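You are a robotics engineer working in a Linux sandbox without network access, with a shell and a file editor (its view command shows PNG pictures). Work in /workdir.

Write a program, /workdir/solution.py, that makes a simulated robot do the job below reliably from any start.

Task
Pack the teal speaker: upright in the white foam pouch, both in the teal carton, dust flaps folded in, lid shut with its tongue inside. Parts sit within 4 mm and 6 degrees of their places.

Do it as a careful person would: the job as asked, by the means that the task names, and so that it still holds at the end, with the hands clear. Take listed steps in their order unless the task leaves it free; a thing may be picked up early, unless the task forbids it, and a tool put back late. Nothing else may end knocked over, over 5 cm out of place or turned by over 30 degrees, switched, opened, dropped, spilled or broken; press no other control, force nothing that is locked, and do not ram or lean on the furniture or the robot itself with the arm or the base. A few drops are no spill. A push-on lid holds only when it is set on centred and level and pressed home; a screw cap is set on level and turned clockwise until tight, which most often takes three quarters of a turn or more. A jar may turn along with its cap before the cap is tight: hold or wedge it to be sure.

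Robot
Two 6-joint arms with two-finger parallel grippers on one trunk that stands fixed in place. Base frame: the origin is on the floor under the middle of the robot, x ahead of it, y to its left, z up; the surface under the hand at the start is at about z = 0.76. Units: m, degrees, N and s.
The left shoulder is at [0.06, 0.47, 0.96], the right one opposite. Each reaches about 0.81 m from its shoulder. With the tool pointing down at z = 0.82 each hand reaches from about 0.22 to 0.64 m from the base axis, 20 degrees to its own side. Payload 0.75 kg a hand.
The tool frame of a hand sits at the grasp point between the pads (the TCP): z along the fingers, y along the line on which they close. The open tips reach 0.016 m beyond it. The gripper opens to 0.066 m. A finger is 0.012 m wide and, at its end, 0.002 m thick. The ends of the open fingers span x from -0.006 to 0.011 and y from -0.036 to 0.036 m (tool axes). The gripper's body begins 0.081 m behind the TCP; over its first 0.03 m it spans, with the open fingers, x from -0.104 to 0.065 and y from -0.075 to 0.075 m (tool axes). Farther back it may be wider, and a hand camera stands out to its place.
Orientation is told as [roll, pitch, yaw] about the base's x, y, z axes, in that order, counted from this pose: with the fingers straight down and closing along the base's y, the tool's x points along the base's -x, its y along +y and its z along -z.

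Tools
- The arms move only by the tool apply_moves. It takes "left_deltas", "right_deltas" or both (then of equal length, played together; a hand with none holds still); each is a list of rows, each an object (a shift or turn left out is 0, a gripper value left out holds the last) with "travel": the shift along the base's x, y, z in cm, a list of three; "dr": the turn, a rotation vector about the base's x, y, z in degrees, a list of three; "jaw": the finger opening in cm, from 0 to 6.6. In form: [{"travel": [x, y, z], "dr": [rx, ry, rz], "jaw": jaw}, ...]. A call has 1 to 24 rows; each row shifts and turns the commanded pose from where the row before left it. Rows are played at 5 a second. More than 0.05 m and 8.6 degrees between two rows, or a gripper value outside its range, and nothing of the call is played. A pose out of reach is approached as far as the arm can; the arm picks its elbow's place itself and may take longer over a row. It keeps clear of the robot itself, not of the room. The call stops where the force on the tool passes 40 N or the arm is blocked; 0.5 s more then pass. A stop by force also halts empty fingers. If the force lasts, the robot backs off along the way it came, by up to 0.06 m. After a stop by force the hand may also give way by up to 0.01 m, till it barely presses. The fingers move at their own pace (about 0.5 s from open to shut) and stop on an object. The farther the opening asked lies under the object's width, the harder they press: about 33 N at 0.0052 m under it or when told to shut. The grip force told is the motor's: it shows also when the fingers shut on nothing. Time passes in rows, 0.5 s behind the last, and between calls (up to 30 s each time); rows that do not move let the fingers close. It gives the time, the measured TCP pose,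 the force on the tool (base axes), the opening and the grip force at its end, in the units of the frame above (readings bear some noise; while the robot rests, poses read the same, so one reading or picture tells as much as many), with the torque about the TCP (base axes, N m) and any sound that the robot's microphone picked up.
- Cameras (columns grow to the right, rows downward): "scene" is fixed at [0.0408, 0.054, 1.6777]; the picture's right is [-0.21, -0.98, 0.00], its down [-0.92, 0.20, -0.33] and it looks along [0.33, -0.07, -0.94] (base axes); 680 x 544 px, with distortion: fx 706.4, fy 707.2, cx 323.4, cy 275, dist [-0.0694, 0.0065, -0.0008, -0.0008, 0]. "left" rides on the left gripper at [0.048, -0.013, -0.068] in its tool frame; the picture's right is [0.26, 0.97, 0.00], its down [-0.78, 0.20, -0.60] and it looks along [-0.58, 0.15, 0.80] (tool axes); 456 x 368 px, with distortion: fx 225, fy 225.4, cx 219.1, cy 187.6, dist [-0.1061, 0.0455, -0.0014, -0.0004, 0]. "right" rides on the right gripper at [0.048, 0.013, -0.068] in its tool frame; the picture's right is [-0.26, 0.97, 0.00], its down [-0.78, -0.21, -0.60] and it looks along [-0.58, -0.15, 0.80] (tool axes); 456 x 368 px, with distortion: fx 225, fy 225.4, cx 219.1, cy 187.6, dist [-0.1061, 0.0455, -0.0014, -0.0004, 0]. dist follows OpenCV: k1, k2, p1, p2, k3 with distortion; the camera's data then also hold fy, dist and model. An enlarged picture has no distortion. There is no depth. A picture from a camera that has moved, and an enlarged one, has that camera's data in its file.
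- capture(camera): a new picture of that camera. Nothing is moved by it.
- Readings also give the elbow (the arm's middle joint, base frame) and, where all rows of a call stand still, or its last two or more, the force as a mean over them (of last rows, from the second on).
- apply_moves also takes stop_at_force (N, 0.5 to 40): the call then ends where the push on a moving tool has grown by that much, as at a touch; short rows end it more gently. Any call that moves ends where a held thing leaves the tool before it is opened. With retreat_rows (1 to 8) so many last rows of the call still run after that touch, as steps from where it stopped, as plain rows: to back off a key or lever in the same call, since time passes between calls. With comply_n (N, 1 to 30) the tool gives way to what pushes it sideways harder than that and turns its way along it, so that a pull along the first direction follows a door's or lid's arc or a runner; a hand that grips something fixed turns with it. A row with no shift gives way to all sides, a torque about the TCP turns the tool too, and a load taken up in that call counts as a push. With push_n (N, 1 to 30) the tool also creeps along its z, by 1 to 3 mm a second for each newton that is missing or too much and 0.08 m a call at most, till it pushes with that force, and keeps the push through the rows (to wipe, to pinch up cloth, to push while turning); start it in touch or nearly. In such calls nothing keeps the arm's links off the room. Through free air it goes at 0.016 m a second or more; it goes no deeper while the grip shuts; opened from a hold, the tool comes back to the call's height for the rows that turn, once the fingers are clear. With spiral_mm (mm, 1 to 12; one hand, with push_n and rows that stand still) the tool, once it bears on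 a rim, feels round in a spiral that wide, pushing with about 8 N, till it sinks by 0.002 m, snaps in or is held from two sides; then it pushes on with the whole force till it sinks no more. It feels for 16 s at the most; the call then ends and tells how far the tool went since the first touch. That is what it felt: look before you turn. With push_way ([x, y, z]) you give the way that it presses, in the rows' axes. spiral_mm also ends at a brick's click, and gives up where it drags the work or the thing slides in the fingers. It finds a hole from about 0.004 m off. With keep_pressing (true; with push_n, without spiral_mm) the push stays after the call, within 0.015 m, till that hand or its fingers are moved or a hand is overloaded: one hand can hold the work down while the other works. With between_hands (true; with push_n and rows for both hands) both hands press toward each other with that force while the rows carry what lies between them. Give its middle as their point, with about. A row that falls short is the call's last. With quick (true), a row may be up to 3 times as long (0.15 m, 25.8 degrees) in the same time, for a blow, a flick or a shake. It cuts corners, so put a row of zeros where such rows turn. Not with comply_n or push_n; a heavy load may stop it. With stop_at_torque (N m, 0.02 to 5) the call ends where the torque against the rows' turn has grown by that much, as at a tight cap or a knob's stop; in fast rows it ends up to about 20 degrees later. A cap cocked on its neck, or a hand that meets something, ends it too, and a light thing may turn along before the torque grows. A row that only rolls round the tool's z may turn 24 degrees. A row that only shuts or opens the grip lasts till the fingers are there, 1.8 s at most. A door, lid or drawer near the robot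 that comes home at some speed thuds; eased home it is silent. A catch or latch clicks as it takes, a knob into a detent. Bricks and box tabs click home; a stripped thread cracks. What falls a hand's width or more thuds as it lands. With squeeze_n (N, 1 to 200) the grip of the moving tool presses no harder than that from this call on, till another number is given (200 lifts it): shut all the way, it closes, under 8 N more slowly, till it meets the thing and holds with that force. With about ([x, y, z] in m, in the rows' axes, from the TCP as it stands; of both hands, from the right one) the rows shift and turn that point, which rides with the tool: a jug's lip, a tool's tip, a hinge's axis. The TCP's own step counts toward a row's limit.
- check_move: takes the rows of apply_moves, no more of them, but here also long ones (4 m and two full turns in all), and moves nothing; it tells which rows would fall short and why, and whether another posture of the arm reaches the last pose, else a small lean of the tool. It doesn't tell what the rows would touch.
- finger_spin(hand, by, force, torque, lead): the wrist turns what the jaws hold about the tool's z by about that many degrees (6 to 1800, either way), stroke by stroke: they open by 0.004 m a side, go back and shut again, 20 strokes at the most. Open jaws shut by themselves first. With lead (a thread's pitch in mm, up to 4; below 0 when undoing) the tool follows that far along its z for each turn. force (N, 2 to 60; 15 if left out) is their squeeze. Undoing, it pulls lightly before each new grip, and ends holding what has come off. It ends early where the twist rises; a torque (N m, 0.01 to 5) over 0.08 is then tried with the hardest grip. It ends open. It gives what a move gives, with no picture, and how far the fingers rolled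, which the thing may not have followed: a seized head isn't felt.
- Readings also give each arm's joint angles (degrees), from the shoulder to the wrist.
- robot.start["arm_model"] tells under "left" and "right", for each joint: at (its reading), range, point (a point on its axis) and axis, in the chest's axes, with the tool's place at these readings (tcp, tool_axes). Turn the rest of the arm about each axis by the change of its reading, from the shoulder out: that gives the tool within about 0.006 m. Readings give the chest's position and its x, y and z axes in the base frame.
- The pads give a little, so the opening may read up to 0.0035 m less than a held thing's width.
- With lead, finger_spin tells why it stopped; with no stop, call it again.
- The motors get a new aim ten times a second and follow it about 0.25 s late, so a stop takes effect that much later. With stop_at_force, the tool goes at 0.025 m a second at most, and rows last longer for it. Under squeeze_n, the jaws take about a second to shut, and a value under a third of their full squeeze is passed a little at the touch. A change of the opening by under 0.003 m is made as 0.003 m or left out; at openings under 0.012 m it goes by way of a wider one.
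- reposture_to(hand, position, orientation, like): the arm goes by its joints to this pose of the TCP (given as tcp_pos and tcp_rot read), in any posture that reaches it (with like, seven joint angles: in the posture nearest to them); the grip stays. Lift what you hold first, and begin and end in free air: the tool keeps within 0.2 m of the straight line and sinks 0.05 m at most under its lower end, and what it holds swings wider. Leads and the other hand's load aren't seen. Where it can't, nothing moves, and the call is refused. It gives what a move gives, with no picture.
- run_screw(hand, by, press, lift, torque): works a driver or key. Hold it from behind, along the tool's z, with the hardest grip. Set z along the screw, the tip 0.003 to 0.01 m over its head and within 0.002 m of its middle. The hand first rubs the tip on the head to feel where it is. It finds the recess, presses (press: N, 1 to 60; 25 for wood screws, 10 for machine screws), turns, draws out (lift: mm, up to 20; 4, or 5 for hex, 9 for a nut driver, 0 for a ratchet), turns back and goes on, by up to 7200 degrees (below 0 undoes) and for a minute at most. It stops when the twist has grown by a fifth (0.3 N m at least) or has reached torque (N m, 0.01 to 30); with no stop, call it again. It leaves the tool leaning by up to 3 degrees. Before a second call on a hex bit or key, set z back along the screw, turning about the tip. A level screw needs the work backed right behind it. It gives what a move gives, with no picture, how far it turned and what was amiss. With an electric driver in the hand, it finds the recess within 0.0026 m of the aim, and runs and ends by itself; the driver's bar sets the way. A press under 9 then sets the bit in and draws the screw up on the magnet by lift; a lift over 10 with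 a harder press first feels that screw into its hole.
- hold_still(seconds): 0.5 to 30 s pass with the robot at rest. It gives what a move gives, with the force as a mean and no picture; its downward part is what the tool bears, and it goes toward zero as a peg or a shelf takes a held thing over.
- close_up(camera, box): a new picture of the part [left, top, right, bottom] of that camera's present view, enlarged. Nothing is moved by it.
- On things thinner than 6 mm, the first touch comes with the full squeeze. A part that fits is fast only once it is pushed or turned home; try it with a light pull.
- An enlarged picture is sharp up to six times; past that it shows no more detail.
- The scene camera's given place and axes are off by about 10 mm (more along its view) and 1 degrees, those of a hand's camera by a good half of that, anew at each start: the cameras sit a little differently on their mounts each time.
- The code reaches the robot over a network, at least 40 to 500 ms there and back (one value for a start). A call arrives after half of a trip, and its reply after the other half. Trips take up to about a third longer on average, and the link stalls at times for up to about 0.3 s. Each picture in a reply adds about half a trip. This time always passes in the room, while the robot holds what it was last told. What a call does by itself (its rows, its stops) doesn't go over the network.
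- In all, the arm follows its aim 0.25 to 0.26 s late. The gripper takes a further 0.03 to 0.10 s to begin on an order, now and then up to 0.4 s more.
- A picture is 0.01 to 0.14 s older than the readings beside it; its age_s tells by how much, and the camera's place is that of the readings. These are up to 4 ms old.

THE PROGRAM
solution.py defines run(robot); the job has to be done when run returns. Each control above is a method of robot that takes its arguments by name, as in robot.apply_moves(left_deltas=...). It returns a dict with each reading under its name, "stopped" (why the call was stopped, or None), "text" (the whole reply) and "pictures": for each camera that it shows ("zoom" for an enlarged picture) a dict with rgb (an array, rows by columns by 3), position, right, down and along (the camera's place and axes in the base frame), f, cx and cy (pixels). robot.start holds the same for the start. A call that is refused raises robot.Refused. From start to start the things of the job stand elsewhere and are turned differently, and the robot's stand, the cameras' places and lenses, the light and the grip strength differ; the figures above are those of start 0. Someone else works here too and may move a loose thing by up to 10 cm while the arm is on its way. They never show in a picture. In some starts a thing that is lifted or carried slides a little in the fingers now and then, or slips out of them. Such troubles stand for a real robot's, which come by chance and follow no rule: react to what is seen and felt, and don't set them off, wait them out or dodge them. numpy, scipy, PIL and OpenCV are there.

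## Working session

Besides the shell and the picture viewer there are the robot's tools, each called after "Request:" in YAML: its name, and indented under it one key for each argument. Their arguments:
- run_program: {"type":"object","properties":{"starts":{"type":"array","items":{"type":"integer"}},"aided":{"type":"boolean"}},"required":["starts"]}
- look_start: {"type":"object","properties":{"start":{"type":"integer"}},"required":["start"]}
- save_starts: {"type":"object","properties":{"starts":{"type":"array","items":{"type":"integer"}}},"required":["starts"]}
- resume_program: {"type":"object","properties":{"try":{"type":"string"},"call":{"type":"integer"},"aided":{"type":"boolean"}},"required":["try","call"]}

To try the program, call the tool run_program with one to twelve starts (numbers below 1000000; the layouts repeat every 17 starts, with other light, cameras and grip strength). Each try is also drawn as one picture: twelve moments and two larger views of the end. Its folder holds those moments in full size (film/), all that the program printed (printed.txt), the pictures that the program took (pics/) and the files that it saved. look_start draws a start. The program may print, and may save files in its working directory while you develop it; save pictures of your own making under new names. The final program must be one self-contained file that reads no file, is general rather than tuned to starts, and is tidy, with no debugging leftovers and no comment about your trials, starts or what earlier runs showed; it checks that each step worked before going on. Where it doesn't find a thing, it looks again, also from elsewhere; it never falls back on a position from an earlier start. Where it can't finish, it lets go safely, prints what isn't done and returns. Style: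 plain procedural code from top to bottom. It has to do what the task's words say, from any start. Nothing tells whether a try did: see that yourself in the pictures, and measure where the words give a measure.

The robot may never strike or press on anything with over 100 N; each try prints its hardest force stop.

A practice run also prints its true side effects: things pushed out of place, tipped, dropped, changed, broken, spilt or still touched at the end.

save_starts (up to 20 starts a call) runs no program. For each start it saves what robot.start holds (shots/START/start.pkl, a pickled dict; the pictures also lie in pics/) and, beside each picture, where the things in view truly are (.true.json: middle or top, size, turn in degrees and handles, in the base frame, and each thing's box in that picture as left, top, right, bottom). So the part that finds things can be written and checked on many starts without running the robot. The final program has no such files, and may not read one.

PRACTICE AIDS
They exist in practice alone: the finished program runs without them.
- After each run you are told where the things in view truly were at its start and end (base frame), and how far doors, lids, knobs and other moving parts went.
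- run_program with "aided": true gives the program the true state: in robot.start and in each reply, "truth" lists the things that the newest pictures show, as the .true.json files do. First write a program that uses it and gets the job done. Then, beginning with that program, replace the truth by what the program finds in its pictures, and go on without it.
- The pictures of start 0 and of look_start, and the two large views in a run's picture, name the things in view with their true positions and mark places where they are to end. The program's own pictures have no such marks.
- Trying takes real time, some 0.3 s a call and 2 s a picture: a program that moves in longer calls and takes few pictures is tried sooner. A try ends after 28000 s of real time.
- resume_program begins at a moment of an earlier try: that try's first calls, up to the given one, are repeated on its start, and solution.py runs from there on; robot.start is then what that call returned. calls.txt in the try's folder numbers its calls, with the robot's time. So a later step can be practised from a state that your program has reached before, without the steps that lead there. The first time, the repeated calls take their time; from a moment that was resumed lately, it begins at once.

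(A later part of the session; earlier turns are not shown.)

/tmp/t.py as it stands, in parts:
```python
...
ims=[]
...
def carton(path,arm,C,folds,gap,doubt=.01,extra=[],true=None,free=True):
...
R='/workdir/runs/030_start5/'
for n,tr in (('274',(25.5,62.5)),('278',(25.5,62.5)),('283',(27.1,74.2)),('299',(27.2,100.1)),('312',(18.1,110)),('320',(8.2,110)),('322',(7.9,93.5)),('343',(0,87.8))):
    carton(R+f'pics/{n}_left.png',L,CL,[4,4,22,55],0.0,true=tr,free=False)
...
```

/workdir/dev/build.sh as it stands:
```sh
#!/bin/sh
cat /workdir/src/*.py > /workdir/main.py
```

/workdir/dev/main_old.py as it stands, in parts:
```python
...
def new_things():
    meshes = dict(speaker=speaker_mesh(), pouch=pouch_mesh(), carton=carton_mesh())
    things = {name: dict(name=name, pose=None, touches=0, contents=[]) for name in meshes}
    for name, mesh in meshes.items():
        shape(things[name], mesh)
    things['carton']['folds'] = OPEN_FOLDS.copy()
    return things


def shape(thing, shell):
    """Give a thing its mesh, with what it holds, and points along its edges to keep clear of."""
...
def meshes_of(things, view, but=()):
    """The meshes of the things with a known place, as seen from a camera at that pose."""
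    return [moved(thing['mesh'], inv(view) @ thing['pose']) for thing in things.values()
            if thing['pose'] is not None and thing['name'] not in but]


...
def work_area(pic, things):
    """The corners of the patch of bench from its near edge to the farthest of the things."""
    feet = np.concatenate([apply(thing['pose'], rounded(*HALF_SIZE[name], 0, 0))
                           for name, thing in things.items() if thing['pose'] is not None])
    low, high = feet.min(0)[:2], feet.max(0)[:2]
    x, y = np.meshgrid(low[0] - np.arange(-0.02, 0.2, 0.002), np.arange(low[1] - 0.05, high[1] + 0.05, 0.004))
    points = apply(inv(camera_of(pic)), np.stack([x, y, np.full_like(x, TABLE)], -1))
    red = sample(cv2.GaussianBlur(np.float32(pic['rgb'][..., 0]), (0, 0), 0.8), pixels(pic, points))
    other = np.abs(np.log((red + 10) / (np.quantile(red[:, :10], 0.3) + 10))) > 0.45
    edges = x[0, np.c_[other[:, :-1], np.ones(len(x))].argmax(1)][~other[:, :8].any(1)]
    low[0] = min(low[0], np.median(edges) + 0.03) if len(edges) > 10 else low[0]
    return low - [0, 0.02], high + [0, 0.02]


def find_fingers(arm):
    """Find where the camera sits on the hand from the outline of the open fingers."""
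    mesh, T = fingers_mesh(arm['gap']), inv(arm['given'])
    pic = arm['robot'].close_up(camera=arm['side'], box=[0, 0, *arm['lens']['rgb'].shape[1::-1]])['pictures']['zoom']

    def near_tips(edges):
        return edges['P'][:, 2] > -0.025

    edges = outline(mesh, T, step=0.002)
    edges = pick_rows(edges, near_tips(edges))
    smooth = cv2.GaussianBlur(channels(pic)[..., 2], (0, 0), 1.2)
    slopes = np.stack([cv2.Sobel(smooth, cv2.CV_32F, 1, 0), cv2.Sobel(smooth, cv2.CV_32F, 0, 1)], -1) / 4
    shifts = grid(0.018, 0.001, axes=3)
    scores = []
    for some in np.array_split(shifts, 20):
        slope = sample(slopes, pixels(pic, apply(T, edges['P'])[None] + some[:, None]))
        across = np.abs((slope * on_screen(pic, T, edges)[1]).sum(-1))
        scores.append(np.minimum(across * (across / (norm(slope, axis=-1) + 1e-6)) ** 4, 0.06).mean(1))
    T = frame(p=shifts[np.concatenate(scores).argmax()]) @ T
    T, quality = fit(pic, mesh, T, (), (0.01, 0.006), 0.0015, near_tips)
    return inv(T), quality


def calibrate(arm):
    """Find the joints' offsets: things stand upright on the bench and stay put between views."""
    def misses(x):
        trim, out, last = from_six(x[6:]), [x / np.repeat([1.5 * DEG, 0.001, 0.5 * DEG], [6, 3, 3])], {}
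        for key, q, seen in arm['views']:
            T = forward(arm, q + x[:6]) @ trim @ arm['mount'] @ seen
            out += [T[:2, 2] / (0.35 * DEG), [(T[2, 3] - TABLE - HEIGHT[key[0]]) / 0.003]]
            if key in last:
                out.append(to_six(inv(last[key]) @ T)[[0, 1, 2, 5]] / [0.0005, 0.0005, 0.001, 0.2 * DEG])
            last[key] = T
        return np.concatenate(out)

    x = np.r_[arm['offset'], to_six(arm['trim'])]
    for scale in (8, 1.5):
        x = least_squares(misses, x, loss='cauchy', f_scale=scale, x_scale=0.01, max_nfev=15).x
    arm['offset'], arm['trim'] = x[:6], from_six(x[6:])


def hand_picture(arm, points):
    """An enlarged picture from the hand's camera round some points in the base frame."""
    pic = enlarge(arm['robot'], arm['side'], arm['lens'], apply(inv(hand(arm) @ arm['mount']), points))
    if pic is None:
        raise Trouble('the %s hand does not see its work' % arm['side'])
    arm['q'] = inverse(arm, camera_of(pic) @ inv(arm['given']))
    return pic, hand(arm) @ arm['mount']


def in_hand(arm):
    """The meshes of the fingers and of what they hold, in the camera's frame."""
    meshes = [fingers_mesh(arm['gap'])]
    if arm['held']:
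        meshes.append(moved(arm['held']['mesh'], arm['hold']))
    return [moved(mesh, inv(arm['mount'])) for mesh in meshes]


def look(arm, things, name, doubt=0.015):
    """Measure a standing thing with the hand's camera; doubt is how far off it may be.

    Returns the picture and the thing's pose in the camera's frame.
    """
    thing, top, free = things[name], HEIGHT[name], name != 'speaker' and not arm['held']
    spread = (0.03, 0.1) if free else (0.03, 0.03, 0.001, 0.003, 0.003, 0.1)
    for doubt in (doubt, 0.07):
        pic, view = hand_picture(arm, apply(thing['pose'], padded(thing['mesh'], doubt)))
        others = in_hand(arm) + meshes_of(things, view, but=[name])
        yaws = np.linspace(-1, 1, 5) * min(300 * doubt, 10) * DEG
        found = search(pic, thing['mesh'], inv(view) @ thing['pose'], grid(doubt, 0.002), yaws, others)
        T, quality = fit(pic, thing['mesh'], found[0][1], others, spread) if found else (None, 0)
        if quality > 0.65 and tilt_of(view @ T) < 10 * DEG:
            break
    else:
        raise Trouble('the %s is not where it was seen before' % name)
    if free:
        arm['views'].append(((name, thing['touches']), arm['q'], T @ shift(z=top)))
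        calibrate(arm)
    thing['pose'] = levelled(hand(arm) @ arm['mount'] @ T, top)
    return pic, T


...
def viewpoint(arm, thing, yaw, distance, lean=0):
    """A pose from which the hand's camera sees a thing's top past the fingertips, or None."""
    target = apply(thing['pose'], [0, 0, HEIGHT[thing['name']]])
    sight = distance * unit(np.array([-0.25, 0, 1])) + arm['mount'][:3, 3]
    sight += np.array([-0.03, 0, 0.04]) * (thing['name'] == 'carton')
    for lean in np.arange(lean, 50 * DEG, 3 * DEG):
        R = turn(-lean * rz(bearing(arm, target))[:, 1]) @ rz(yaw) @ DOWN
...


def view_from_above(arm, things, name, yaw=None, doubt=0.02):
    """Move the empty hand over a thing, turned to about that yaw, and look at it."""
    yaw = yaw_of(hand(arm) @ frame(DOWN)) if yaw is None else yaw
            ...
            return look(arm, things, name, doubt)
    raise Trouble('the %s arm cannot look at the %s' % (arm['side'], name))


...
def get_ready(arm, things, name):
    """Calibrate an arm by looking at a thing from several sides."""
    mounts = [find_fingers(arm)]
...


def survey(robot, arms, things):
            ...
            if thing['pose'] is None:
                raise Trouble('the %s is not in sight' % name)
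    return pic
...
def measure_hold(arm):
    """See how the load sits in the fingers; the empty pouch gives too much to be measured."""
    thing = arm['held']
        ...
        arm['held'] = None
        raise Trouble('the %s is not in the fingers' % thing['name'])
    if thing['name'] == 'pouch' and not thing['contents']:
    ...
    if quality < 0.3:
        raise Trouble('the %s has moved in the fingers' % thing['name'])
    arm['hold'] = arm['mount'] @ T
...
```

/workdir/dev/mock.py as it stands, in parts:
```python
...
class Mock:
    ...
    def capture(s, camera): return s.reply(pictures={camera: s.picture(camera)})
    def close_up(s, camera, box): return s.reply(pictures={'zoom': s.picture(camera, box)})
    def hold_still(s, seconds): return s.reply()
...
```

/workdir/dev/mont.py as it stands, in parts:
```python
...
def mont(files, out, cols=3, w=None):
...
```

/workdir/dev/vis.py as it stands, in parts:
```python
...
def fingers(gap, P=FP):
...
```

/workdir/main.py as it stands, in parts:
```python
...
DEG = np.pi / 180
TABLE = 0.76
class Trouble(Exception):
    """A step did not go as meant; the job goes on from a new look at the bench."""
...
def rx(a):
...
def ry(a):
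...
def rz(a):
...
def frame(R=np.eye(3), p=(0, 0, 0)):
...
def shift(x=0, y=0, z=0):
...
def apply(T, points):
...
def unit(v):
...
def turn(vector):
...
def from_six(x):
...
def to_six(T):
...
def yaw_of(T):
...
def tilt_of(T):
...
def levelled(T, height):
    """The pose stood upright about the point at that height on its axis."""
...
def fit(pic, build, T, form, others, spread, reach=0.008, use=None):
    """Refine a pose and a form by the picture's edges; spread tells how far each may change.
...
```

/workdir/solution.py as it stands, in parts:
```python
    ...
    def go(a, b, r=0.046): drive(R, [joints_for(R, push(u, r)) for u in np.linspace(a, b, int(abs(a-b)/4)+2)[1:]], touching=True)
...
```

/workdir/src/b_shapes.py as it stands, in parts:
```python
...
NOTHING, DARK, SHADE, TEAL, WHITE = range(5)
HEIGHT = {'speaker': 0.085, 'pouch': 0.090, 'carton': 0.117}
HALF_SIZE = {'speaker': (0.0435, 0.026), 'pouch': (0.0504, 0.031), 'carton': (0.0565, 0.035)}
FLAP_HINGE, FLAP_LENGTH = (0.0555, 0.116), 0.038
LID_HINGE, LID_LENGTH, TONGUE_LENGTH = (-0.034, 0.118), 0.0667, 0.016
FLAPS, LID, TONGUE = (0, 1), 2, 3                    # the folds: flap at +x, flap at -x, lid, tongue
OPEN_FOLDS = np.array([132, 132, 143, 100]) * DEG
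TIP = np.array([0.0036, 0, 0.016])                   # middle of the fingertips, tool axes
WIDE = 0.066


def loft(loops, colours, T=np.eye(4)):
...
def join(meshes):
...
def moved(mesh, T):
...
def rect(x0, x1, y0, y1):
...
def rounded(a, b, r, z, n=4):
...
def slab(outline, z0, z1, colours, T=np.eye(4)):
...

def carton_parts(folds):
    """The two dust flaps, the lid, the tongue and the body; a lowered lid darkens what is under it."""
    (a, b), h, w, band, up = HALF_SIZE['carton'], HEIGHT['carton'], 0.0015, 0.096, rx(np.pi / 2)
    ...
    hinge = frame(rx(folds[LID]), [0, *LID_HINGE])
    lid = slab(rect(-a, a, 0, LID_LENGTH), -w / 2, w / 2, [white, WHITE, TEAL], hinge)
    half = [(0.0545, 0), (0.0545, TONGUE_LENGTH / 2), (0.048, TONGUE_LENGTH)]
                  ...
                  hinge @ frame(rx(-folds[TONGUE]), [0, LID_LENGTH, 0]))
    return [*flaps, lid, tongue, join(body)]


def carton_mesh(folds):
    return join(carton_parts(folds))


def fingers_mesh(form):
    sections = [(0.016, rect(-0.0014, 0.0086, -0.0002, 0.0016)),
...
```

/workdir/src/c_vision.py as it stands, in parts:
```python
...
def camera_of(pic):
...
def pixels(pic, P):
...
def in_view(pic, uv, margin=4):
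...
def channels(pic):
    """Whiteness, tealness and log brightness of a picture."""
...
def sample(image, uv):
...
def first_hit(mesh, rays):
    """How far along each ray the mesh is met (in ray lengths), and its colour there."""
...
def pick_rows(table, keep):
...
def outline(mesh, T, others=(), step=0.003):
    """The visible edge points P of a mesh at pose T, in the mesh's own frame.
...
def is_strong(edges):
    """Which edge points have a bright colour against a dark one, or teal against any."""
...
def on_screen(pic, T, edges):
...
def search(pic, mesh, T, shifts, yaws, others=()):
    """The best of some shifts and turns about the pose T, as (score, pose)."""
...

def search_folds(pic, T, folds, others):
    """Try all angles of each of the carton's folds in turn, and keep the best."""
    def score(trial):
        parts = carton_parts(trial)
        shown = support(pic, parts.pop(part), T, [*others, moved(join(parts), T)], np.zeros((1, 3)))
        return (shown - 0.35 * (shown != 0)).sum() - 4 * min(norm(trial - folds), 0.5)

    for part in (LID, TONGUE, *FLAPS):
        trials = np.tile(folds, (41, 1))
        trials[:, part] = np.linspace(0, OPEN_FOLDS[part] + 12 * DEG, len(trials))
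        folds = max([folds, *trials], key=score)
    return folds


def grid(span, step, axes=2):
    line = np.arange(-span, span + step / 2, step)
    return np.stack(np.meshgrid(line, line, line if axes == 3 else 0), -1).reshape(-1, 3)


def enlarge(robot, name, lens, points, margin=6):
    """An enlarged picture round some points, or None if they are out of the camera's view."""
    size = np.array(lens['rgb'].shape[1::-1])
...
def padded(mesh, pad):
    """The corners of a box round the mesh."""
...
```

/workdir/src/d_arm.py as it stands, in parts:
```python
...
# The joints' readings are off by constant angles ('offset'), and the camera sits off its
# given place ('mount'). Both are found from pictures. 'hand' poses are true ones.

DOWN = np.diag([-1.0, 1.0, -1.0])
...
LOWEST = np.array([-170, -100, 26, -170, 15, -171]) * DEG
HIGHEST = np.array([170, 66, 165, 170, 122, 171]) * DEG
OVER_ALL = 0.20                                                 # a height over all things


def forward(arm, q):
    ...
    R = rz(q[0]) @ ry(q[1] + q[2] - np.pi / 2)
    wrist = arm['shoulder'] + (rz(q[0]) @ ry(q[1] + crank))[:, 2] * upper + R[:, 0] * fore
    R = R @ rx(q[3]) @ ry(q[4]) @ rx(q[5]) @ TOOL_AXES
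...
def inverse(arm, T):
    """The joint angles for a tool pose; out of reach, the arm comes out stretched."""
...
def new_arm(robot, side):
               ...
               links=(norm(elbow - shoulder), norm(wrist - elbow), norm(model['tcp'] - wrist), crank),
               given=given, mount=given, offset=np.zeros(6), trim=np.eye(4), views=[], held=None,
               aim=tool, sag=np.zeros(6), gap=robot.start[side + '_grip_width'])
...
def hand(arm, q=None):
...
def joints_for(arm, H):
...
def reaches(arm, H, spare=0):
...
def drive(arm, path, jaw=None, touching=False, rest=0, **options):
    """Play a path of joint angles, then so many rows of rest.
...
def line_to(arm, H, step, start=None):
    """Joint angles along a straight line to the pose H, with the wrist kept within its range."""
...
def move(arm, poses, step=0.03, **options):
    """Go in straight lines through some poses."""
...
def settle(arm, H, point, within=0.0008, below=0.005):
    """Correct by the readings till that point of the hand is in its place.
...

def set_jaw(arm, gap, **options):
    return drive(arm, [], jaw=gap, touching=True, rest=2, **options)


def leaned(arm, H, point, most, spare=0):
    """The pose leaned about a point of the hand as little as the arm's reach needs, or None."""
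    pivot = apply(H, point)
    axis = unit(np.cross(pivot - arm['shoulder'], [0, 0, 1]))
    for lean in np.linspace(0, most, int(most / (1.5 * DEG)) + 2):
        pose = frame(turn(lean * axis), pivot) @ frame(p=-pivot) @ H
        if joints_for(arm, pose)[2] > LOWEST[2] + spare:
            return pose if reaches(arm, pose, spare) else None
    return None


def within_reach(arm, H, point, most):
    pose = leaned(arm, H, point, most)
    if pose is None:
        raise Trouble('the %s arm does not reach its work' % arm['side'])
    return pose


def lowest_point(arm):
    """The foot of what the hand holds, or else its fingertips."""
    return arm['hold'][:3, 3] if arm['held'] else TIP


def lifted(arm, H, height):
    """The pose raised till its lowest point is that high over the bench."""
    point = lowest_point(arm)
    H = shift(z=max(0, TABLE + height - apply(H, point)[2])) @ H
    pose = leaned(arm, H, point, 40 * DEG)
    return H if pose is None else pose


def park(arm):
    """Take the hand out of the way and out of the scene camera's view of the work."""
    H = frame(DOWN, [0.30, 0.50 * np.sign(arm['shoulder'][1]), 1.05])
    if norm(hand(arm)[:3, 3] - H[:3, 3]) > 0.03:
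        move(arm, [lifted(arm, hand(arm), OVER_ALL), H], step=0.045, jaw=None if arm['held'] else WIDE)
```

View /tmp/m.png

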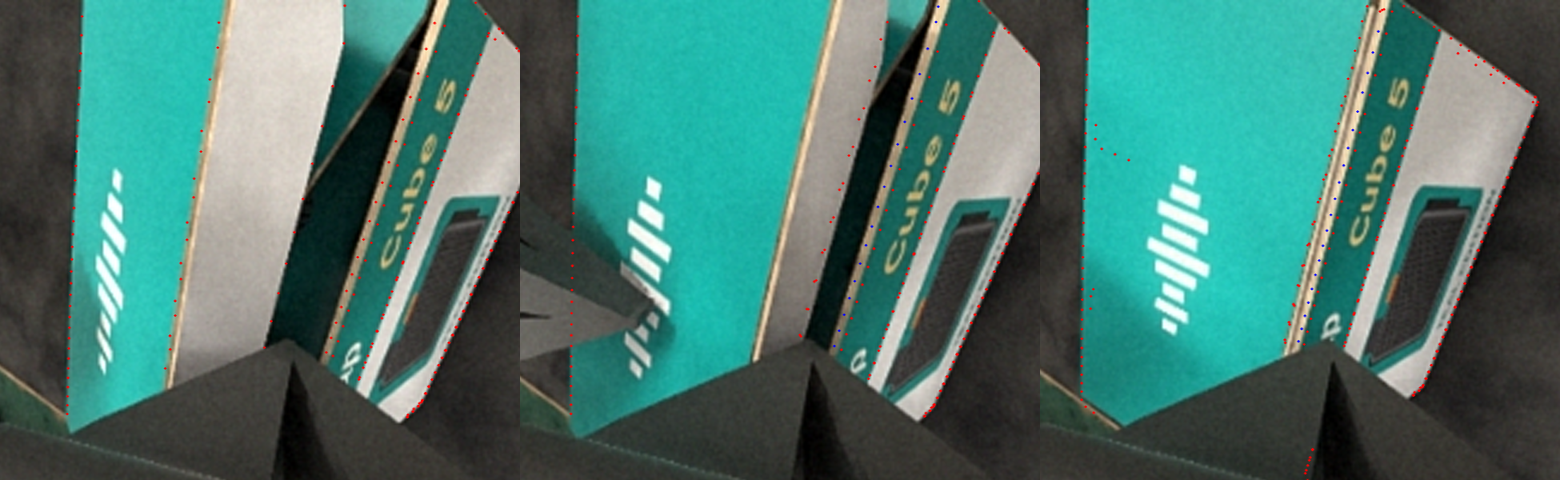

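```bash
cd /workdir; python3 - <<'E'
p='/workdir/src/b_shapes.py'; s=open(p).read()
s=s.replace('''def carton_parts(folds):
    """The two dust flaps, the lid, the tongue and the body; a lowered lid darkens what is under it."""''','''def carton_mesh(folds):
    """The carton with its flaps, lid and tongue; a lowered lid darkens what is under it."""''')
s=s.replace('''    return [*flaps, lid, tongue, join(body)]


def carton_mesh(folds):
    return join(carton_parts(folds))
''','''    return join([*body, *flaps, lid, tongue])
''')
open(p,'w').write(s)
p='/workdir/src/c_vision.py'; s=open(p).read()
a=s.index("def search_folds("); b=s.index("def grid(")
s=s[:a]+'''def search_folds(pic, T, folds, others):
    """Try all angles of each of the carton's folds in turn for the best match of teal and white."""
    rays = apply(T, [0, -0.02, HEIGHT['carton']]) + grid(0.12, 0.003) @ rz(0.3)
    rays = rays[in_view(pic, pixels(pic, rays))]
    white, teal, _ = sample(channels(pic), pixels(pic, rays)[None])[0].T
    gain = {TEAL: np.clip((teal - 0.6 * white - 0.1) / 0.1, -1, 1), WHITE: np.clip((white - 0.35) / 0.1, -1, 1)}
    behind, colour_behind = first_hit(join(others), rays)

    def score(trial):
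        depth, colour = first_hit(moved(carton_mesh(trial), T), rays)
        colour = np.where(depth < behind, colour, colour_behind)
        return sum(gain[c][colour == c].sum() for c in gain) - 20 * min(norm(trial - folds), 0.5)

    for part in (LID, *FLAPS, TONGUE, LID):
        trials = np.tile(folds, (33, 1))
        trials[:, part] = np.linspace(0, OPEN_FOLDS[part] + 12 * DEG, len(trials))
        folds = max([folds, *trials], key=score)
    return folds


'''+s[b:]
open(p,'w').write(s)
E
cat src/a_base.py src/b_shapes.py src/c_vision.py src/d_arm.py > main.py
python3 - <<'E'
s=open('/tmp/t.py').read()
a=s.index("for n,tr in (('274'")
s=s[:a]+'''
import re
files=sorted(glob.glob(R+'pics/*_left.png')); print([f[-12:-9] for f in files])
txt=open(R+'dbg.txt').read()
for n,tr in (('274',(25.5,62.5)),('283',(27.1,74.2)),('287',(28.1,90.7)),('299',(27.2,100.1)),('312',(19.9,108.6)),('320',(15.8,110)),('322',(8.2,110)),('324',(7.9,93.5)),('327',(3.7,91)),('329',(0,88)),('343',(0,87.8))):
    carton(R+f'pics/{n}_left.png',L,CL,[4,4,22,55],0.0,true=tr,free=False)
mont(ims[-12:],'/tmp/m.png',4,380)
'''
open('/tmp/t.py','w').write(s)
E
python3 /tmp/t.py | cut -c1-290
```

```text
165 [0.92] 1.0 [ 2.84  2.33 -1.42 -0.22 -0.65 -0.18] [-2.69 -0.15 82.17] [430.38 -84.21 780.73  -0.28  -0.11 118.08]
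171 [0.92] 0.71 [ 2.78  2.26 -1.58 -0.13 -0.65 -0.17] [-2.62 -0.08 82.33] [ 383.64  140.91  884.46    2.14    1.94 -148.53]
s/118_zoom.png 0.87 coarse [132. 130. 136.  84.] fine [131.6 131.5 136.   85.6] true None 0.95 [-0.7 -1.5 -2.1 -0.6 -0.2 -1.1] tip [ -2.3  73.6 280.1] 1.3
s/122_zoom.png 0.93 coarse [135. 132. 140.  77.] fine [132.1 131.7 139.4  77.4] true None 0.95 [-0.7 -0.8 -1.5 -0.2 -0.  -1. ] tip [ 33.    2.3 249.9] 1.2
s/124_zoom.png 0.78 coarse [130. 132. 140.  98.] fine [130.3 131.3 140.   96.1] true None 0.84 [-0.1 -1.  -0.7 -0.6 -0.3 -1. ] tip [ -5.9 139.9 293.5] 1.2
s/127_zoom.png 0.78 coarse [132. 130. 140. 100.] fine [131.7 132.3 142.4  99.9] true None 0.98 [-0.2 -1.2 -0.9 -0.4 -0.1 -1. ] tip [-31.9  12.5 239.7] 1.2
s/129_zoom.png 0.76 coarse [130. 132. 140. 100.] fine [131.  131.7 139.7 100. ] true None 0.96 [-0.4 -1.6 -1.3 -0.6 -0.4 -0.9] tip [ -5.9  28.3 249.2] 1.2
s/188_zoom.png 0.55 coarse [132. 132. 155. 100.] fine [131.  132.1 154.4  99.9] true None 0.97 [ 0.3 -0.3 -0.4 -0.8  0.2 -0.6] tip [  0.2 -15.4 258.6] 0.9
s/203_zoom.png 0.78 coarse [132. 132. 155. 100.] fine [131.3 133.1 154.9 100. ] true None 0.98 [ 0.2  0.  -0.2 -0.9 -0.   0. ] tip [-30.7   6.6 253.3] 1.5
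['257', '259', '261', '263', '265', '267', '269', '271', '274', '278', '279', '281', '283', '285', '287', '289', '291', '293', '295', '297', '299', '302', '304', '306', '308', '310', '312', '314', '316', '318', '320', '322', '324', '327', '329', '331', '333', '335', '337', '339', '341', '3
s/274_left.png 0.68 coarse [ 4.  4. 24. 38.] fine [ 4.   4.  26.  38.7] true (25.5, 62.5) 0.86 [-0.4  5.5  0.8 -0.1 -0.3  0.7] tip [ -1.4  60.5 148.2] 0.7
s/283_left.png 0.75 coarse [ 4.  4. 24. 84.] fine [ 4.   4.  26.4 84.2] true (27.1, 74.2) 0.84 [-0.3  5.   1.  -0.  -0.2  0.8] tip [  1.5  37.4 130.2] 0.6
s/287_left.png 0.74 coarse [ 4.  4. 29. 84.] fine [ 4.   4.  29.2 84.2] true (28.1, 90.7) 0.86 [-0.3  5.   0.8 -0.  -0.2  0.8] tip [  1.1  32.3 128. ] 0.6
s/299_left.png 0.72 coarse [ 4.  4. 29. 98.] fine [ 4.   4.  29.  98.9] true (27.2, 100.1) 0.85 [-0.2  5.   0.9 -0.1 -0.2  0.8] tip [  3.6  28.5 122.8] 0.7
s/312_left.png 0.72 coarse [  4.   4.  24. 105.] fine [  4.    4.   24.6 104.7] true (19.9, 108.6) 0.79 [-0.2  5.   0.5 -0.1 -0.2  0.8] tip [  3.2  28.6 119.8] 0.7
s/320_left.png 0.73 coarse [  4.   4.  19. 108.] fine [  4.    4.2  17.8 110.6] true (15.8, 110) 0.79 [-0.3  4.8  0.7 -0.1 -0.2  0.9] tip [  2.8  29.  118.9] 0.6
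s/322_left.png 0.74 coarse [  4.   4.  19. 105.] fine [  4.    4.   16.7 110.1] true (8.2, 110) 0.74 [-0.3  5.   1.  -0.1 -0.2  0.8] tip [  2.8  29.5 118.4] 0.6
s/324_left.png 0.62 coarse [  4.   4.  10. 112.] fine [  4.    4.    9.5 111.3] true (7.9, 93.5) 0.8 [-0.4  3.8  1.6  0.5 -0.2  0.9] tip [  2.9  30.8 117.3] 0.6
s/327_left.png 0.57 coarse [ 4.  4. 10. 91.] fine [ 4.   4.   9.4 90.9] true (3.7, 91) 0.87 [-0.2  5.7  1.2 -0.3 -0.2  0.9] tip [  1.1  45.3 128.9] 0.6
s/329_left.png 0.52 coarse [ 4.  0.  5. 91.] fine [ 4.5  0.   5.4 90.9] true (0, 88) 0.82 [-0.2  5.7  1.2 -0.3 -0.1  0.8] tip [  1.   45.6 128.9] 0.6
s/343_left.png 0.53 coarse [ 4.  0.  0. 91.] fine [ 4.   0.   1.8 90.9] true (0, 87.8) 0.88 [-0.3  6.   1.4 -0.2 -0.1  0.8] tip [  0.6  46.4 129.2] 0.7
```

```bash
cd /workdir; python3 - <<'E'
p='/workdir/src/b_shapes.py'; s=open(p).read()
s=s.replace("lid = slab(rect(-a, a, 0, LID_LENGTH), -w / 2","lid = slab(rect(-a, a, 0, LID_LENGTH - w / 2), -w / 2")
s=s.replace('''def fingers_mesh(form):''','''def fingers_mesh(form):''')
s=s.rstrip('\n')+'''


BUILD = {'speaker': speaker_mesh, 'pouch': pouch_mesh, 'carton': carton_mesh}
FIRST_FORM = {'speaker': np.zeros(0), 'pouch': np.ones(1), 'carton': OPEN_FOLDS}


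'''
open(p,'w').write(s)

p='/workdir/src/d_arm.py'; s=open(p).read()
s=s.replace("""OVER_ALL = 0.20                                                 # a height over all things
""","""EASY_ELBOW = 45 * DEG                                           # a straighter arm is unsteady
OVER_ALL = 0.21                                                 # a height over all things
""")
a=s.index("def set_jaw(")
s=s[:a]+'''def set_jaw(arm, gap, **options):
    return drive(arm, [], jaw=gap, touching=True, rest=2, **options)


def leaned(arm, H, point, most, elbow=LOWEST[2]):
    """The pose leaned about a point of the hand till the elbow is bent that far, or None."""
    pivot = apply(H, point)
    axis = unit(np.cross(pivot - arm['shoulder'], [0, 0, 1]))
    for lean in np.linspace(0, most, int(most / (1.5 * DEG)) + 2):
        pose = frame(turn(lean * axis), pivot) @ frame(p=-pivot) @ H
        if joints_for(arm, pose)[2] > elbow:
            return pose if reaches(arm, pose) else None
    return None


def within_reach(arm, H, point, most):
    """The pose, leaned by a share of the allowed angle for a steady arm, or by all of it for reach."""
    for share, elbow in ((0.5, EASY_ELBOW), (0.7, 35 * DEG), (1, LOWEST[2])):
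        pose = leaned(arm, H, point, share * most, elbow)
        if pose is not None:
            return pose
    raise Trouble('the %s arm does not reach its work' % arm['side'])


def lowest_point(arm):
    """The foot of what the hand holds, or else its fingertips."""
    return arm['hold'][:3, 3] if arm['held'] else TIP


def lifted(arm, H, height):
    """The pose raised till its lowest point is that high over the bench."""
    point = lowest_point(arm)
    H = shift(z=max(0, TABLE + height - apply(H, point)[2])) @ H
    pose = leaned(arm, H, point, 40 * DEG, 32 * DEG)
    return H if pose is None else pose


def drawn_back(arm, distance):
    """The hand's pose drawn back along its fingers."""
    return lifted(arm, hand(arm) @ shift(z=-distance), 0)


def park(arm):
    """Take the hand out of the way and out of the scene camera's view of the work."""
    H = frame(DOWN, [0.30, 0.50 * np.sign(arm['shoulder'][1]), 1.05])
    if norm(hand(arm)[:3, 3] - H[:3, 3]) > 0.03:
        low = apply(hand(arm), lowest_point(arm))[2] < TABLE + OVER_ALL - 0.02
        back = drawn_back(arm, 0.06 * (low and not arm['held']))
        move(arm, [back, lifted(arm, back, OVER_ALL), H], step=0.025 if arm['held'] else 0.045)


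'''
open(p,'w').write(s)
E
cat > src/e_look.py <<'E'
# ---------------------------------------------------------------- finding the things

FREE = [0.03] * 3 + [0.1] * 3                        # how far a fit may shift and turn a pose
STANDING = [0.03, 0.03, 0.0005, 0.002, 0.002, 0.1]
FORM_SPREAD = {'speaker': [], 'pouch': [1e-4], 'carton': [0.05] * 4}


def new_things():
    things = {name: dict(name=name, pose=None, touches=0, contents=[]) for name in BUILD}
    for name, thing in things.items():
        reshape(thing, FIRST_FORM[name])
    return things


def reshape(thing, form):
    """Give a thing its form, its mesh and points along its edges to keep clear of."""
    mesh = BUILD[thing['name']](form)
    ends = mesh['V'][mesh['E'][:, :2]]
    points = np.concatenate([ends[:, 0] + u * (ends[:, 1] - ends[:, 0]) for u in np.linspace(0, 1, 12)])
    points = points[np.unique(np.round(points / 0.008), axis=0, return_index=True)[1]]
    thing.update(form=np.array(form), mesh=mesh, points=points)


def meshes_of(things, view, but=()):
    """The meshes of the things with a known place, as seen from a camera at that pose."""
    return [moved(thing['mesh'], inv(view) @ thing['pose']) for thing in things.values()
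            if thing['pose'] is not None and thing['name'] not in but]


def find_on_bench(robot, camera, pic, view, thing):
    """Search a camera's picture of the bench for a thing; returns its pose or None."""
    name, mesh, top = thing['name'], thing['mesh'], HEIGHT[thing['name']]
    white, teal = channels(pic)[..., 0] > 0.45, channels(pic)[..., 1] > 0.3
    share = cv2.blur(np.float32(teal if name == 'speaker' else white | teal), (9, 9))
    shifts, found = grid(0.04, 0.004), []
    yaws = np.arange(0, 360 if name == 'carton' else 180, 9) * DEG
    if name == 'carton' and thing['form'][LID] < 120 * DEG:
        yaws = np.arange(-72, 73, 9) * DEG
    for x, y in itertools.product(np.arange(0.25, 0.66, 0.08), np.arange(-0.32, 0.33, 0.08)):
        T = inv(view) @ shift(x, y, TABLE)
        uv = pixels(pic, apply(T, shifts + [0, 0, top]))
        likely = (sample(share, uv[None])[0] > 0.3) & in_view(pic, uv)
        if likely.any():
            found.append(search(pic, mesh, T, shifts[likely], yaws))
    for _, T in sorted(found, key=lambda entry: -entry[0])[:3]:
        near = enlarge(robot, camera, pic, apply(T, padded(mesh, 0.012)))
        if near is None:
            continue
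        fits = [fit(near, BUILD[name], T @ flip, thing['form'], (), [0.02] * 6 + FORM_SPREAD[name])
                for flip in FLIPS[:2 if name == 'speaker' else 1]]
        T, _, quality = max(fits, key=lambda entry: entry[2])
        if quality > 0.6 and tilt_of(view @ T) < 10 * DEG:
            ray = apply(view @ T, [0, 0, top]) - view[:3, 3]
            place = view[:3, 3] + ray * (TABLE + top - view[2, 3]) / ray[2]
            return frame(rz(yaw_of(view @ T)), place - [0, 0, top])
    return None


def find_by_hand(arms, thing):
    """Search the bench for a thing from several places with the hands' cameras."""
    for arm, aside in itertools.product(arms, (0.18, 0.03)):
        R = ry(5 * DEG) @ DOWN
        H = leaned(arm, frame(R, [0.30, aside * np.sign(arm['shoulder'][1]), TABLE + 0.30]), TIP, 30 * DEG)
        if H is not None and not arm['held']:
            move(arm, [H], step=0.045, jaw=WIDE)
            pic = arm['robot'].capture(camera=arm['side'])['pictures'][arm['side']]
            pose = find_on_bench(arm['robot'], arm['side'], pic, hand(arm) @ arm['mount'], thing)
            park(arm)
            if pose is not None:
                return pose
    raise Trouble('the %s is not in sight' % thing['name'])


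def work_area(pic, things):
    """The corners of the patch of bench from its near edge to the farthest of the things."""
    feet = np.concatenate([apply(thing['pose'], rounded(*HALF_SIZE[name], 0, 0))
                           for name, thing in things.items() if thing['pose'] is not None])
    low, high = feet.min(0)[:2], feet.max(0)[:2]
    x, y = np.meshgrid(low[0] - np.arange(-0.02, 0.2, 0.002), np.arange(low[1] - 0.05, high[1] + 0.05, 0.004))
    points = apply(inv(camera_of(pic)), np.stack([x, y, np.full_like(x, TABLE)], -1))
    red = sample(cv2.GaussianBlur(np.float32(pic['rgb'][..., 0]), (0, 0), 0.8), pixels(pic, points))
    other = np.abs(np.log((red + 10) / (np.quantile(red[:, :10], 0.3) + 10))) > 0.45
    edges = x[0, np.c_[other[:, :-1], np.ones(len(x))].argmax(1)][~other[:, :8].any(1)]
    low[0] = min(low[0], np.median(edges) + 0.025) if len(edges) > 10 else low[0]
    return np.array([low - [0, 0.02], high + [0, 0.02]])


def find_fingers(arm):
    """Find where the camera sits on the hand from the outline of the open fingers."""
    form, T = np.array([arm['gap']]), inv(arm['given'])
    pic = arm['robot'].close_up(camera=arm['side'], box=[0, 0, *arm['lens']['rgb'].shape[1::-1]])['pictures']['zoom']

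    def near_tips(edges):
        return edges['P'][:, 2] > -0.025

    edges = outline(fingers_mesh(form), T, step=0.002)
    edges = pick_rows(edges, near_tips(edges))
    smooth = cv2.GaussianBlur(channels(pic)[..., 2], (0, 0), 1.2)
    slopes = np.stack([cv2.Sobel(smooth, cv2.CV_32F, 1, 0), cv2.Sobel(smooth, cv2.CV_32F, 0, 1)], -1) / 4
    shifts = grid(0.018, 0.001, axes=3)
    scores = []
    for some in np.array_split(shifts, 20):
        slope = sample(slopes, pixels(pic, apply(T, edges['P'])[None] + some[:, None]))
        across = np.abs((slope * on_screen(pic, T, edges)[1]).sum(-1))
        scores.append(np.minimum(across * (across / (norm(slope, axis=-1) + 1e-6)) ** 4, 0.06).mean(1))
    T = frame(p=shifts[np.concatenate(scores).argmax()]) @ T
    T, _, quality = fit(pic, fingers_mesh, T, form, (), [0.01] * 3 + [0.006] * 3 + [1e-6], 0.0015, near_tips)
    return inv(T), quality


def calibrate(arm):
    """Find the joints' offsets: things stand upright on the bench and stay put between views."""
    def misses(x):
        trim, out, last = from_six(x[6:]), [x / np.repeat([1.5 * DEG, 0.001, 0.5 * DEG], [6, 3, 3])], {}
        for key, q, seen in arm['views']:
            T = forward(arm, q + x[:6]) @ trim @ arm['mount'] @ seen
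            noise = 0.6 * DEG if key[0] == 'carton' else 0.3 * DEG
            out += [T[:2, 2] / noise, [(T[2, 3] - TABLE - HEIGHT[key[0]]) / 0.003]]
            if key in last:
                out.append(to_six(inv(last[key]) @ T)[[0, 1, 2, 5]] / [0.0005, 0.0005, 0.001, 0.2 * DEG])
            last[key] = T
        return np.concatenate(out)

    x = np.r_[arm['offset'], to_six(arm['trim'])]
    for scale in (8, 1.5):
        x = least_squares(misses, x, loss='cauchy', f_scale=scale, x_scale=0.01, max_nfev=15).x
    arm['offset'], arm['trim'] = x[:6], from_six(x[6:])


def hand_picture(arm, points):
    """An enlarged picture from the hand's camera round some points in the base frame."""
    if arm['held']:
        points = np.r_[points, apply(hand(arm) @ arm['hold'], padded(arm['held']['mesh'], 0.008))]
    pic = enlarge(arm['robot'], arm['side'], arm['lens'], apply(inv(hand(arm) @ arm['mount']), points))
    if pic is None:
        raise Trouble('the %s hand does not see its work' % arm['side'])
    arm['q'] = inverse(arm, camera_of(pic) @ inv(arm['given']))
    return pic, hand(arm) @ arm['mount']


def in_hand(arm):
    """The meshes of the fingers and of what they hold, in the camera's frame."""
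    meshes = [fingers_mesh([arm['gap']])]
    if arm['held']:
        meshes.append(moved(arm['held']['mesh'], arm['hold']))
    return [moved(mesh, inv(arm['mount'])) for mesh in meshes]


def has_lost_load(arm):
    return arm['held'] is not None and arm['held']['name'] != 'carton' and arm['gap'] < 0.03


def measure_hold(arm, things, pic):
    """See how the load sits in the fingers; the empty pouch gives too much to be measured."""
    thing = arm['held']
    if has_lost_load(arm):
        raise Trouble('the %s is not in the fingers' % thing['name'])
    if thing['name'] == 'speaker' or thing['name'] == 'pouch' and thing['contents']:
        others = in_hand(arm)[:1] + meshes_of(things, hand(arm) @ arm['mount'])
        spread = [0.01] * 3 + [0.05] * 3 + [0.03] * len(thing['form'])
        for slide in (0, 0.008):
            start = inv(arm['mount']) @ arm['hold'] @ shift(z=-slide)
            T, form, quality = fit(pic, BUILD[thing['name']], start, thing['form'], others, spread, 0.006)
            if quality > 0.6:
                arm['hold'] = arm['mount'] @ T
                return reshape(thing, form)
        raise Trouble('the %s has moved in the fingers' % thing['name'])


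def look(arm, things, name, doubt=0.015, spread=STANDING, needed=True):
    """Measure a standing thing with the hand's camera; doubt is how far off it may be.

    Returns the picture and the thing's pose in the camera's frame.
    """
    thing, top = things[name], HEIGHT[name]
    for doubt in (doubt, 0.07) if needed else (doubt,):
        pic, view = hand_picture(arm, apply(thing['pose'], padded(thing['mesh'], doubt)))
        if arm['held']:
            measure_hold(arm, things, pic)
        others, form = in_hand(arm) + meshes_of(things, view, but=[name]), thing['form']
        yaws = np.linspace(-1, 1, 7) * min(300 * doubt, 15) * DEG
        T = search(pic, thing['mesh'], inv(view) @ thing['pose'], grid(doubt, 0.002), yaws, others)[1]
        if name == 'carton' and not arm['held']:
            form = search_folds(pic, T, form, others + [moved(mesh, T) for mesh in thing['contents']])
        T, form, quality = fit(pic, BUILD[name], T, form, others, spread + FORM_SPREAD[name], min(doubt, 0.008))
        if quality > 0.62 and tilt_of(view @ T) < 10 * DEG:
            break
    else:
        if needed:
            raise Trouble('the %s is not where it was seen before' % name)
        return pic, None
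    if spread is FREE and quality > 0.8 and len(arm['views']) < 14:
        arm['views'].append(((name, thing['touches']), arm['q'], T @ shift(z=top)))
        calibrate(arm)
    thing['pose'] = levelled(hand(arm) @ arm['mount'] @ T, top)
    reshape(thing, form)
    return pic, T


def bearing(arm, point):
    return np.arctan2(point[1] - arm['shoulder'][1], point[0] - arm['shoulder'][0])


def viewpoint(arm, thing, yaw, distance, lean=0):
    """A pose from which the hand's camera sees a thing's top past the fingertips, or None."""
    target = apply(thing['pose'], [0, 0, HEIGHT[thing['name']]])
    sight = distance * unit(np.array([-0.25, 0, 1])) + arm['mount'][:3, 3]
    sight += np.array([-0.03, 0, 0.04]) * (thing['name'] == 'carton')
    for lean in np.arange(lean, 50 * DEG, 3 * DEG):
        R = turn(-lean * rz(bearing(arm, target))[:, 1]) @ rz(yaw) @ DOWN
        H = frame(R, target - R @ sight)
        H = shift(z=max(0, TABLE + OVER_ALL + 0.03 * np.sin(lean) - apply(H, TIP)[2])) @ H
        if reaches(arm, H, spare=8 * DEG):
            return H
    return None


def view_from_above(arm, things, name, yaw=None, doubt=0.02):
    """Move the empty hand over a thing, turned to about that yaw, and look at it."""
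    thing = things[name]
    yaw = yaw_of(hand(arm) @ frame(DOWN)) if yaw is None else yaw
    for yaw in (yaw, bearing(arm, thing['pose'][:3, 3])):
        H = viewpoint(arm, thing, yaw, 0.19)
        if H is not None:
            move(arm, [lifted(arm, hand(arm), OVER_ALL), H], step=0.04, jaw=WIDE, squeeze_n=200)
            whole = name == 'pouch' or name == 'carton' and thing['form'][:3].min() > 120 * DEG
            return look(arm, things, name, doubt, FREE if whole else STANDING)
    raise Trouble('the %s arm cannot look at the %s' % (arm['side'], name))


def get_ready(arm, things, name):
    """Calibrate an arm by looking at a thing from several sides."""
    mounts = []
    for swing, distance, lean in ((0, 0.23, 8), (-80, 0.19, 0), (-20, 0.27, 28), (80, 0.19, 0), (20, 0.18, 0)):
        yaw = bearing(arm, things[name]['pose'][:3, 3]) + swing * DEG
        H = viewpoint(arm, things[name], yaw, distance, lean * DEG)
        if H is None:
            continue
        if not mounts:
            mounts.append(find_fingers(arm))
        move(arm, [H], step=0.04)
        if len(mounts) < 3:
            mounts.append(find_fingers(arm))
            arm['mount'] = max(mounts, key=lambda entry: entry[1])[0]
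        look(arm, things, name, 0.025 if arm['views'] else 0.06, FREE)
    arm['ready'] = True


E
cat > src/f_plan.py <<'E'
# ---------------------------------------------------------------- planning

GRIP_DEPTH = {'speaker': 0.017, 'pouch': 0.013, 'carton': 0.014}
GRIP_LINE = {'speaker': -0.0008, 'pouch': 0, 'carton': 0.0343}     # the carton is held by its front wall
HAND_BOXES = np.array([[(-0.006, -0.041, 0.004), (0.011, 0.041, 0.016)],        # fingers
                       [(-0.013, -0.050, -0.014), (0.014, 0.050, 0.004)],
                       [(-0.023, -0.062, -0.039), (0.019, 0.062, -0.014)],
                       [(-0.030, -0.075, -0.081), (0.026, 0.075, -0.039)],
                       [(0.020, -0.035, -0.100), (0.085, 0.035, -0.052)],       # camera
                       [(-0.104, -0.075, -0.200), (0.085, 0.075, -0.081)]])     # body


def obstacles(things, but=()):
    points = [apply(thing['pose'], thing['points']) for thing in things.values()
              if thing['pose'] is not None and thing['name'] not in but]
    return np.concatenate(points + [[(0, 0, 0)]])


def room(points, T, boxes):
    """The least distance from some points to boxes that stand at the pose T."""
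    P = apply(inv(T), points)[:, None]
    return norm(np.maximum(np.maximum(boxes[:, 0] - P, P - boxes[:, 1]), 0), axis=2).min()


def box_of(thing):
    return np.array([[thing['mesh']['V'].min(0), thing['mesh']['V'].max(0)]])


def room_for(arm, points, H):
    """The room round a hand at the pose H and round what it holds."""
    load = room(points, H @ arm['hold'], box_of(arm['held'])) if arm['held'] else np.inf
    return min(load, room(points, H, HAND_BOXES))


def pose_cost(arm, points, H, point, most):
    """How awkward a working pose is; infinite where it is out of reach or too tight."""
    near = norm(H[:2, 3] - arm['shoulder'][:2]) < 0.7
    pose = leaned(arm, H, point, most, LOWEST[2] + 3 * DEG) if near else None
    gap = -1 if pose is None else room(points, pose, HAND_BOXES)
    if gap < 0.004 or not reaches(arm, pose, 3 * DEG):
        return np.inf
    q = joints_for(arm, pose)
    return (tilt_of(pose @ inv(H)) / DEG + max(0, 0.02 - gap) / 0.004
            + (max(0, EASY_ELBOW - q[2]) / (7 * DEG)) ** 2 + (q[5] / (120 * DEG)) ** 2)


def grips(arms, things, name):
    """The ways to hold a thing across its width, as (cost, arm, the thing's pose in the hand)."""
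    thing = things[name]
    if thing['pose'] is None:
        return [(0, arm, arm['hold']) for arm in arms if arm['held'] is thing]
    points, found = obstacles(things, but=[name]), []
    middle = [0, GRIP_LINE[name], HEIGHT[name] - GRIP_DEPTH[name]]
    pitches = np.array([0, -10, 10] if name == 'carton' else [0, -10, 10, -20, 20]) * DEG
    for arm, flip, pitch in itertools.product(arms, FLIPS, pitches):
        grip = frame(flip[:3, :3] @ ry(pitch) @ DOWN, middle) @ frame(p=-TIP)
        cost = pose_cost(arm, points, thing['pose'] @ grip, TIP, 5 * DEG) + abs(pitch) / (9 * DEG)
        found += [(cost, arm, inv(grip))] if cost < np.inf else []
    return found


def best_way(options, points, places, heights):
    """The cheapest of some grips to bring a thing down at one of some places, as (cost, arm, hold, place)."""
    best = (np.inf, None, None, None)
    for (cost, arm, hold), place in itertools.product(options, places):
        for height, most, weight in zip(heights, (6 * DEG, 1.5 * DEG), (0.4, 1)):
            if cost < best[0]:
                cost += weight * pose_cost(arm, points, place @ shift(z=height) @ inv(hold), hold[:3, 3], most)
        if cost < best[0]:
            best = (cost, arm, hold, place)
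    return best


def way_into(arms, things, name, container):
    rim, places = HEIGHT[container], [things[container]['pose'] @ flip for flip in FLIPS]
    return best_way(grips(arms, things, name), obstacles(things, but=[name, container]), places,
                    (rim + 0.006, rim + GRIP_DEPTH[name] - HEIGHT[name]))


def transfers(things):
    return [pair for pair in (('speaker', 'pouch'), ('pouch', 'carton')) if pair[0] in things]


def hitch(arms, things):
    """How awkward the transfers that remain are; one that no arm can make counts heavily."""
    return sum(min(way_into(arms, things, *pair)[0], limit) for pair, limit in zip(transfers(things), (60, 16)))


def free_places(arms, things, area, name):
    """Free places for a thing on the bench, those that both arms reach well first."""
    points, found = obstacles(things, but=[name]) * [1, 1, 0] + [0, 0, TABLE], []
    for yaw in np.arange(0, 360 if name == 'carton' else 180, 30) * DEG:
        half = np.abs(rz(yaw)[:2, :2]) @ HALF_SIZE[name]
        for x, y in itertools.product(*map(np.arange, area[0] + half, area[1] - half, (0.02, 0.02))):
            place = frame(rz(yaw), [x, y, TABLE])
            gap = room(points, place, box_of(things[name]))
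            far = max(norm((place[:3, 3] - arm['shoulder'])[:2]) for arm in arms)
            if gap > 0.02:
                found.append((max(far, 0.52) + max(0, 0.055 - gap), place))
    return [place for _, place in sorted(found, key=lambda entry: entry[0])]


def way_aside(arms, things, area, name):
    """The best place to set a thing down for what follows, as (cost, arm, hold, place)."""
    options, points = grips(arms, things, name), obstacles(things, but=[name])
    best, tried = (np.inf, None, None, None), 0
    for place in free_places(arms, things, area, name) if options else ():
        places = [place] if name == 'carton' else [place @ flip for flip in FLIPS]
        cost, arm, hold, place = best_way(options, points, places, (0.02, 0))
        if cost < np.inf:
            cost = cost / 2 + hitch(arms, dict(things, **{name: dict(things[name], pose=place)}))
            best, tried = min(best, (cost, arm, hold, place), key=lambda entry: entry[0]), tried + 1
        if tried > (20 if best[0] < 8 else 120):
            break
    return best


def next_move(arms, things, area):
    """What to carry next, as (name, arm, hold, goal); the goal is a container's name or a place."""
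    name, container = transfers(things)[0]
    held, moves = [arm['held']['name'] for arm in arms if arm['held']], []
    if held in ([], [name]):
        cost, arm, hold, _ = way_into(arms, things, name, container)
        if arm and (held or cost < 8):
            return name, arm, hold, container
        moves += [(hitch(arms, things), name, arm, hold, container)] if arm else []
    for other in held or [other for other in ('pouch', 'speaker', 'carton') if other in things]:
        if not moves or min(move[0] for move in moves) > 14:
            cost, arm, hold, place = way_aside(arms, things, area, other)
            moves += [(cost + 4 + 3 * things[other]['touches'] ** 0.5, other, arm, hold, place)] if arm else []
    if not moves:
        raise Trouble('no arm can bring the %s to the %s' % (name, container))
    return min(moves, key=lambda entry: entry[0])[1:]


E
cat > src/g_carry.py <<'E'
# ---------------------------------------------------------------- picking and placing

CARRY_HEIGHTS = (0.11, 0.135, 0.16, 0.19)
SEAT = 0.004                                                         # the height of a container's floor
OPENING = {'speaker': WIDE, 'pouch': WIDE, 'carton': 0.026}
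RELEASE = {'speaker': 0.057, 'pouch': WIDE, 'carton': 0.020}


def travel(arm, things, H, heights, **options):
    """Go to the pose H at the lowest of some heights that clears the things."""
    points = obstacles(things)
    for height in heights:
        via = [lifted(arm, hand(arm), height), lifted(arm, H, height)]
        if all(room_for(arm, points, hand(arm, q)) > 0.01 for q in line_to(arm, via[1], 0.015, via[0])):
            break
    move(arm, [*via, H], step=0.025 if arm['held'] else 0.035, **options)


def lower(arm, above, H, point):
    """Go down from one pose to another; if something is in the way, come back and return False."""
    now, sag = hand(arm), arm['sag']
    goal = frame((now @ inv(above))[:3, :3], apply(H, point)) @ frame(p=-apply(H, point)) @ H
    for _ in range(2):
        move(arm, [goal], step=0.012)
        if apply(hand(arm), point)[2] < apply(H, point)[2] + 0.006:
            return True
    arm['sag'] = sag
    move(arm, [now])
    return False


def pick(arm, things, name, hold):
    """Take a thing so that it has the pose 'hold' in the hand."""
    thing, entry = things[name], GRIP_DEPTH[name] + 0.006

    def over(rise, lean):
        return within_reach(arm, shift(z=rise) @ thing['pose'] @ inv(hold), TIP, lean * DEG)

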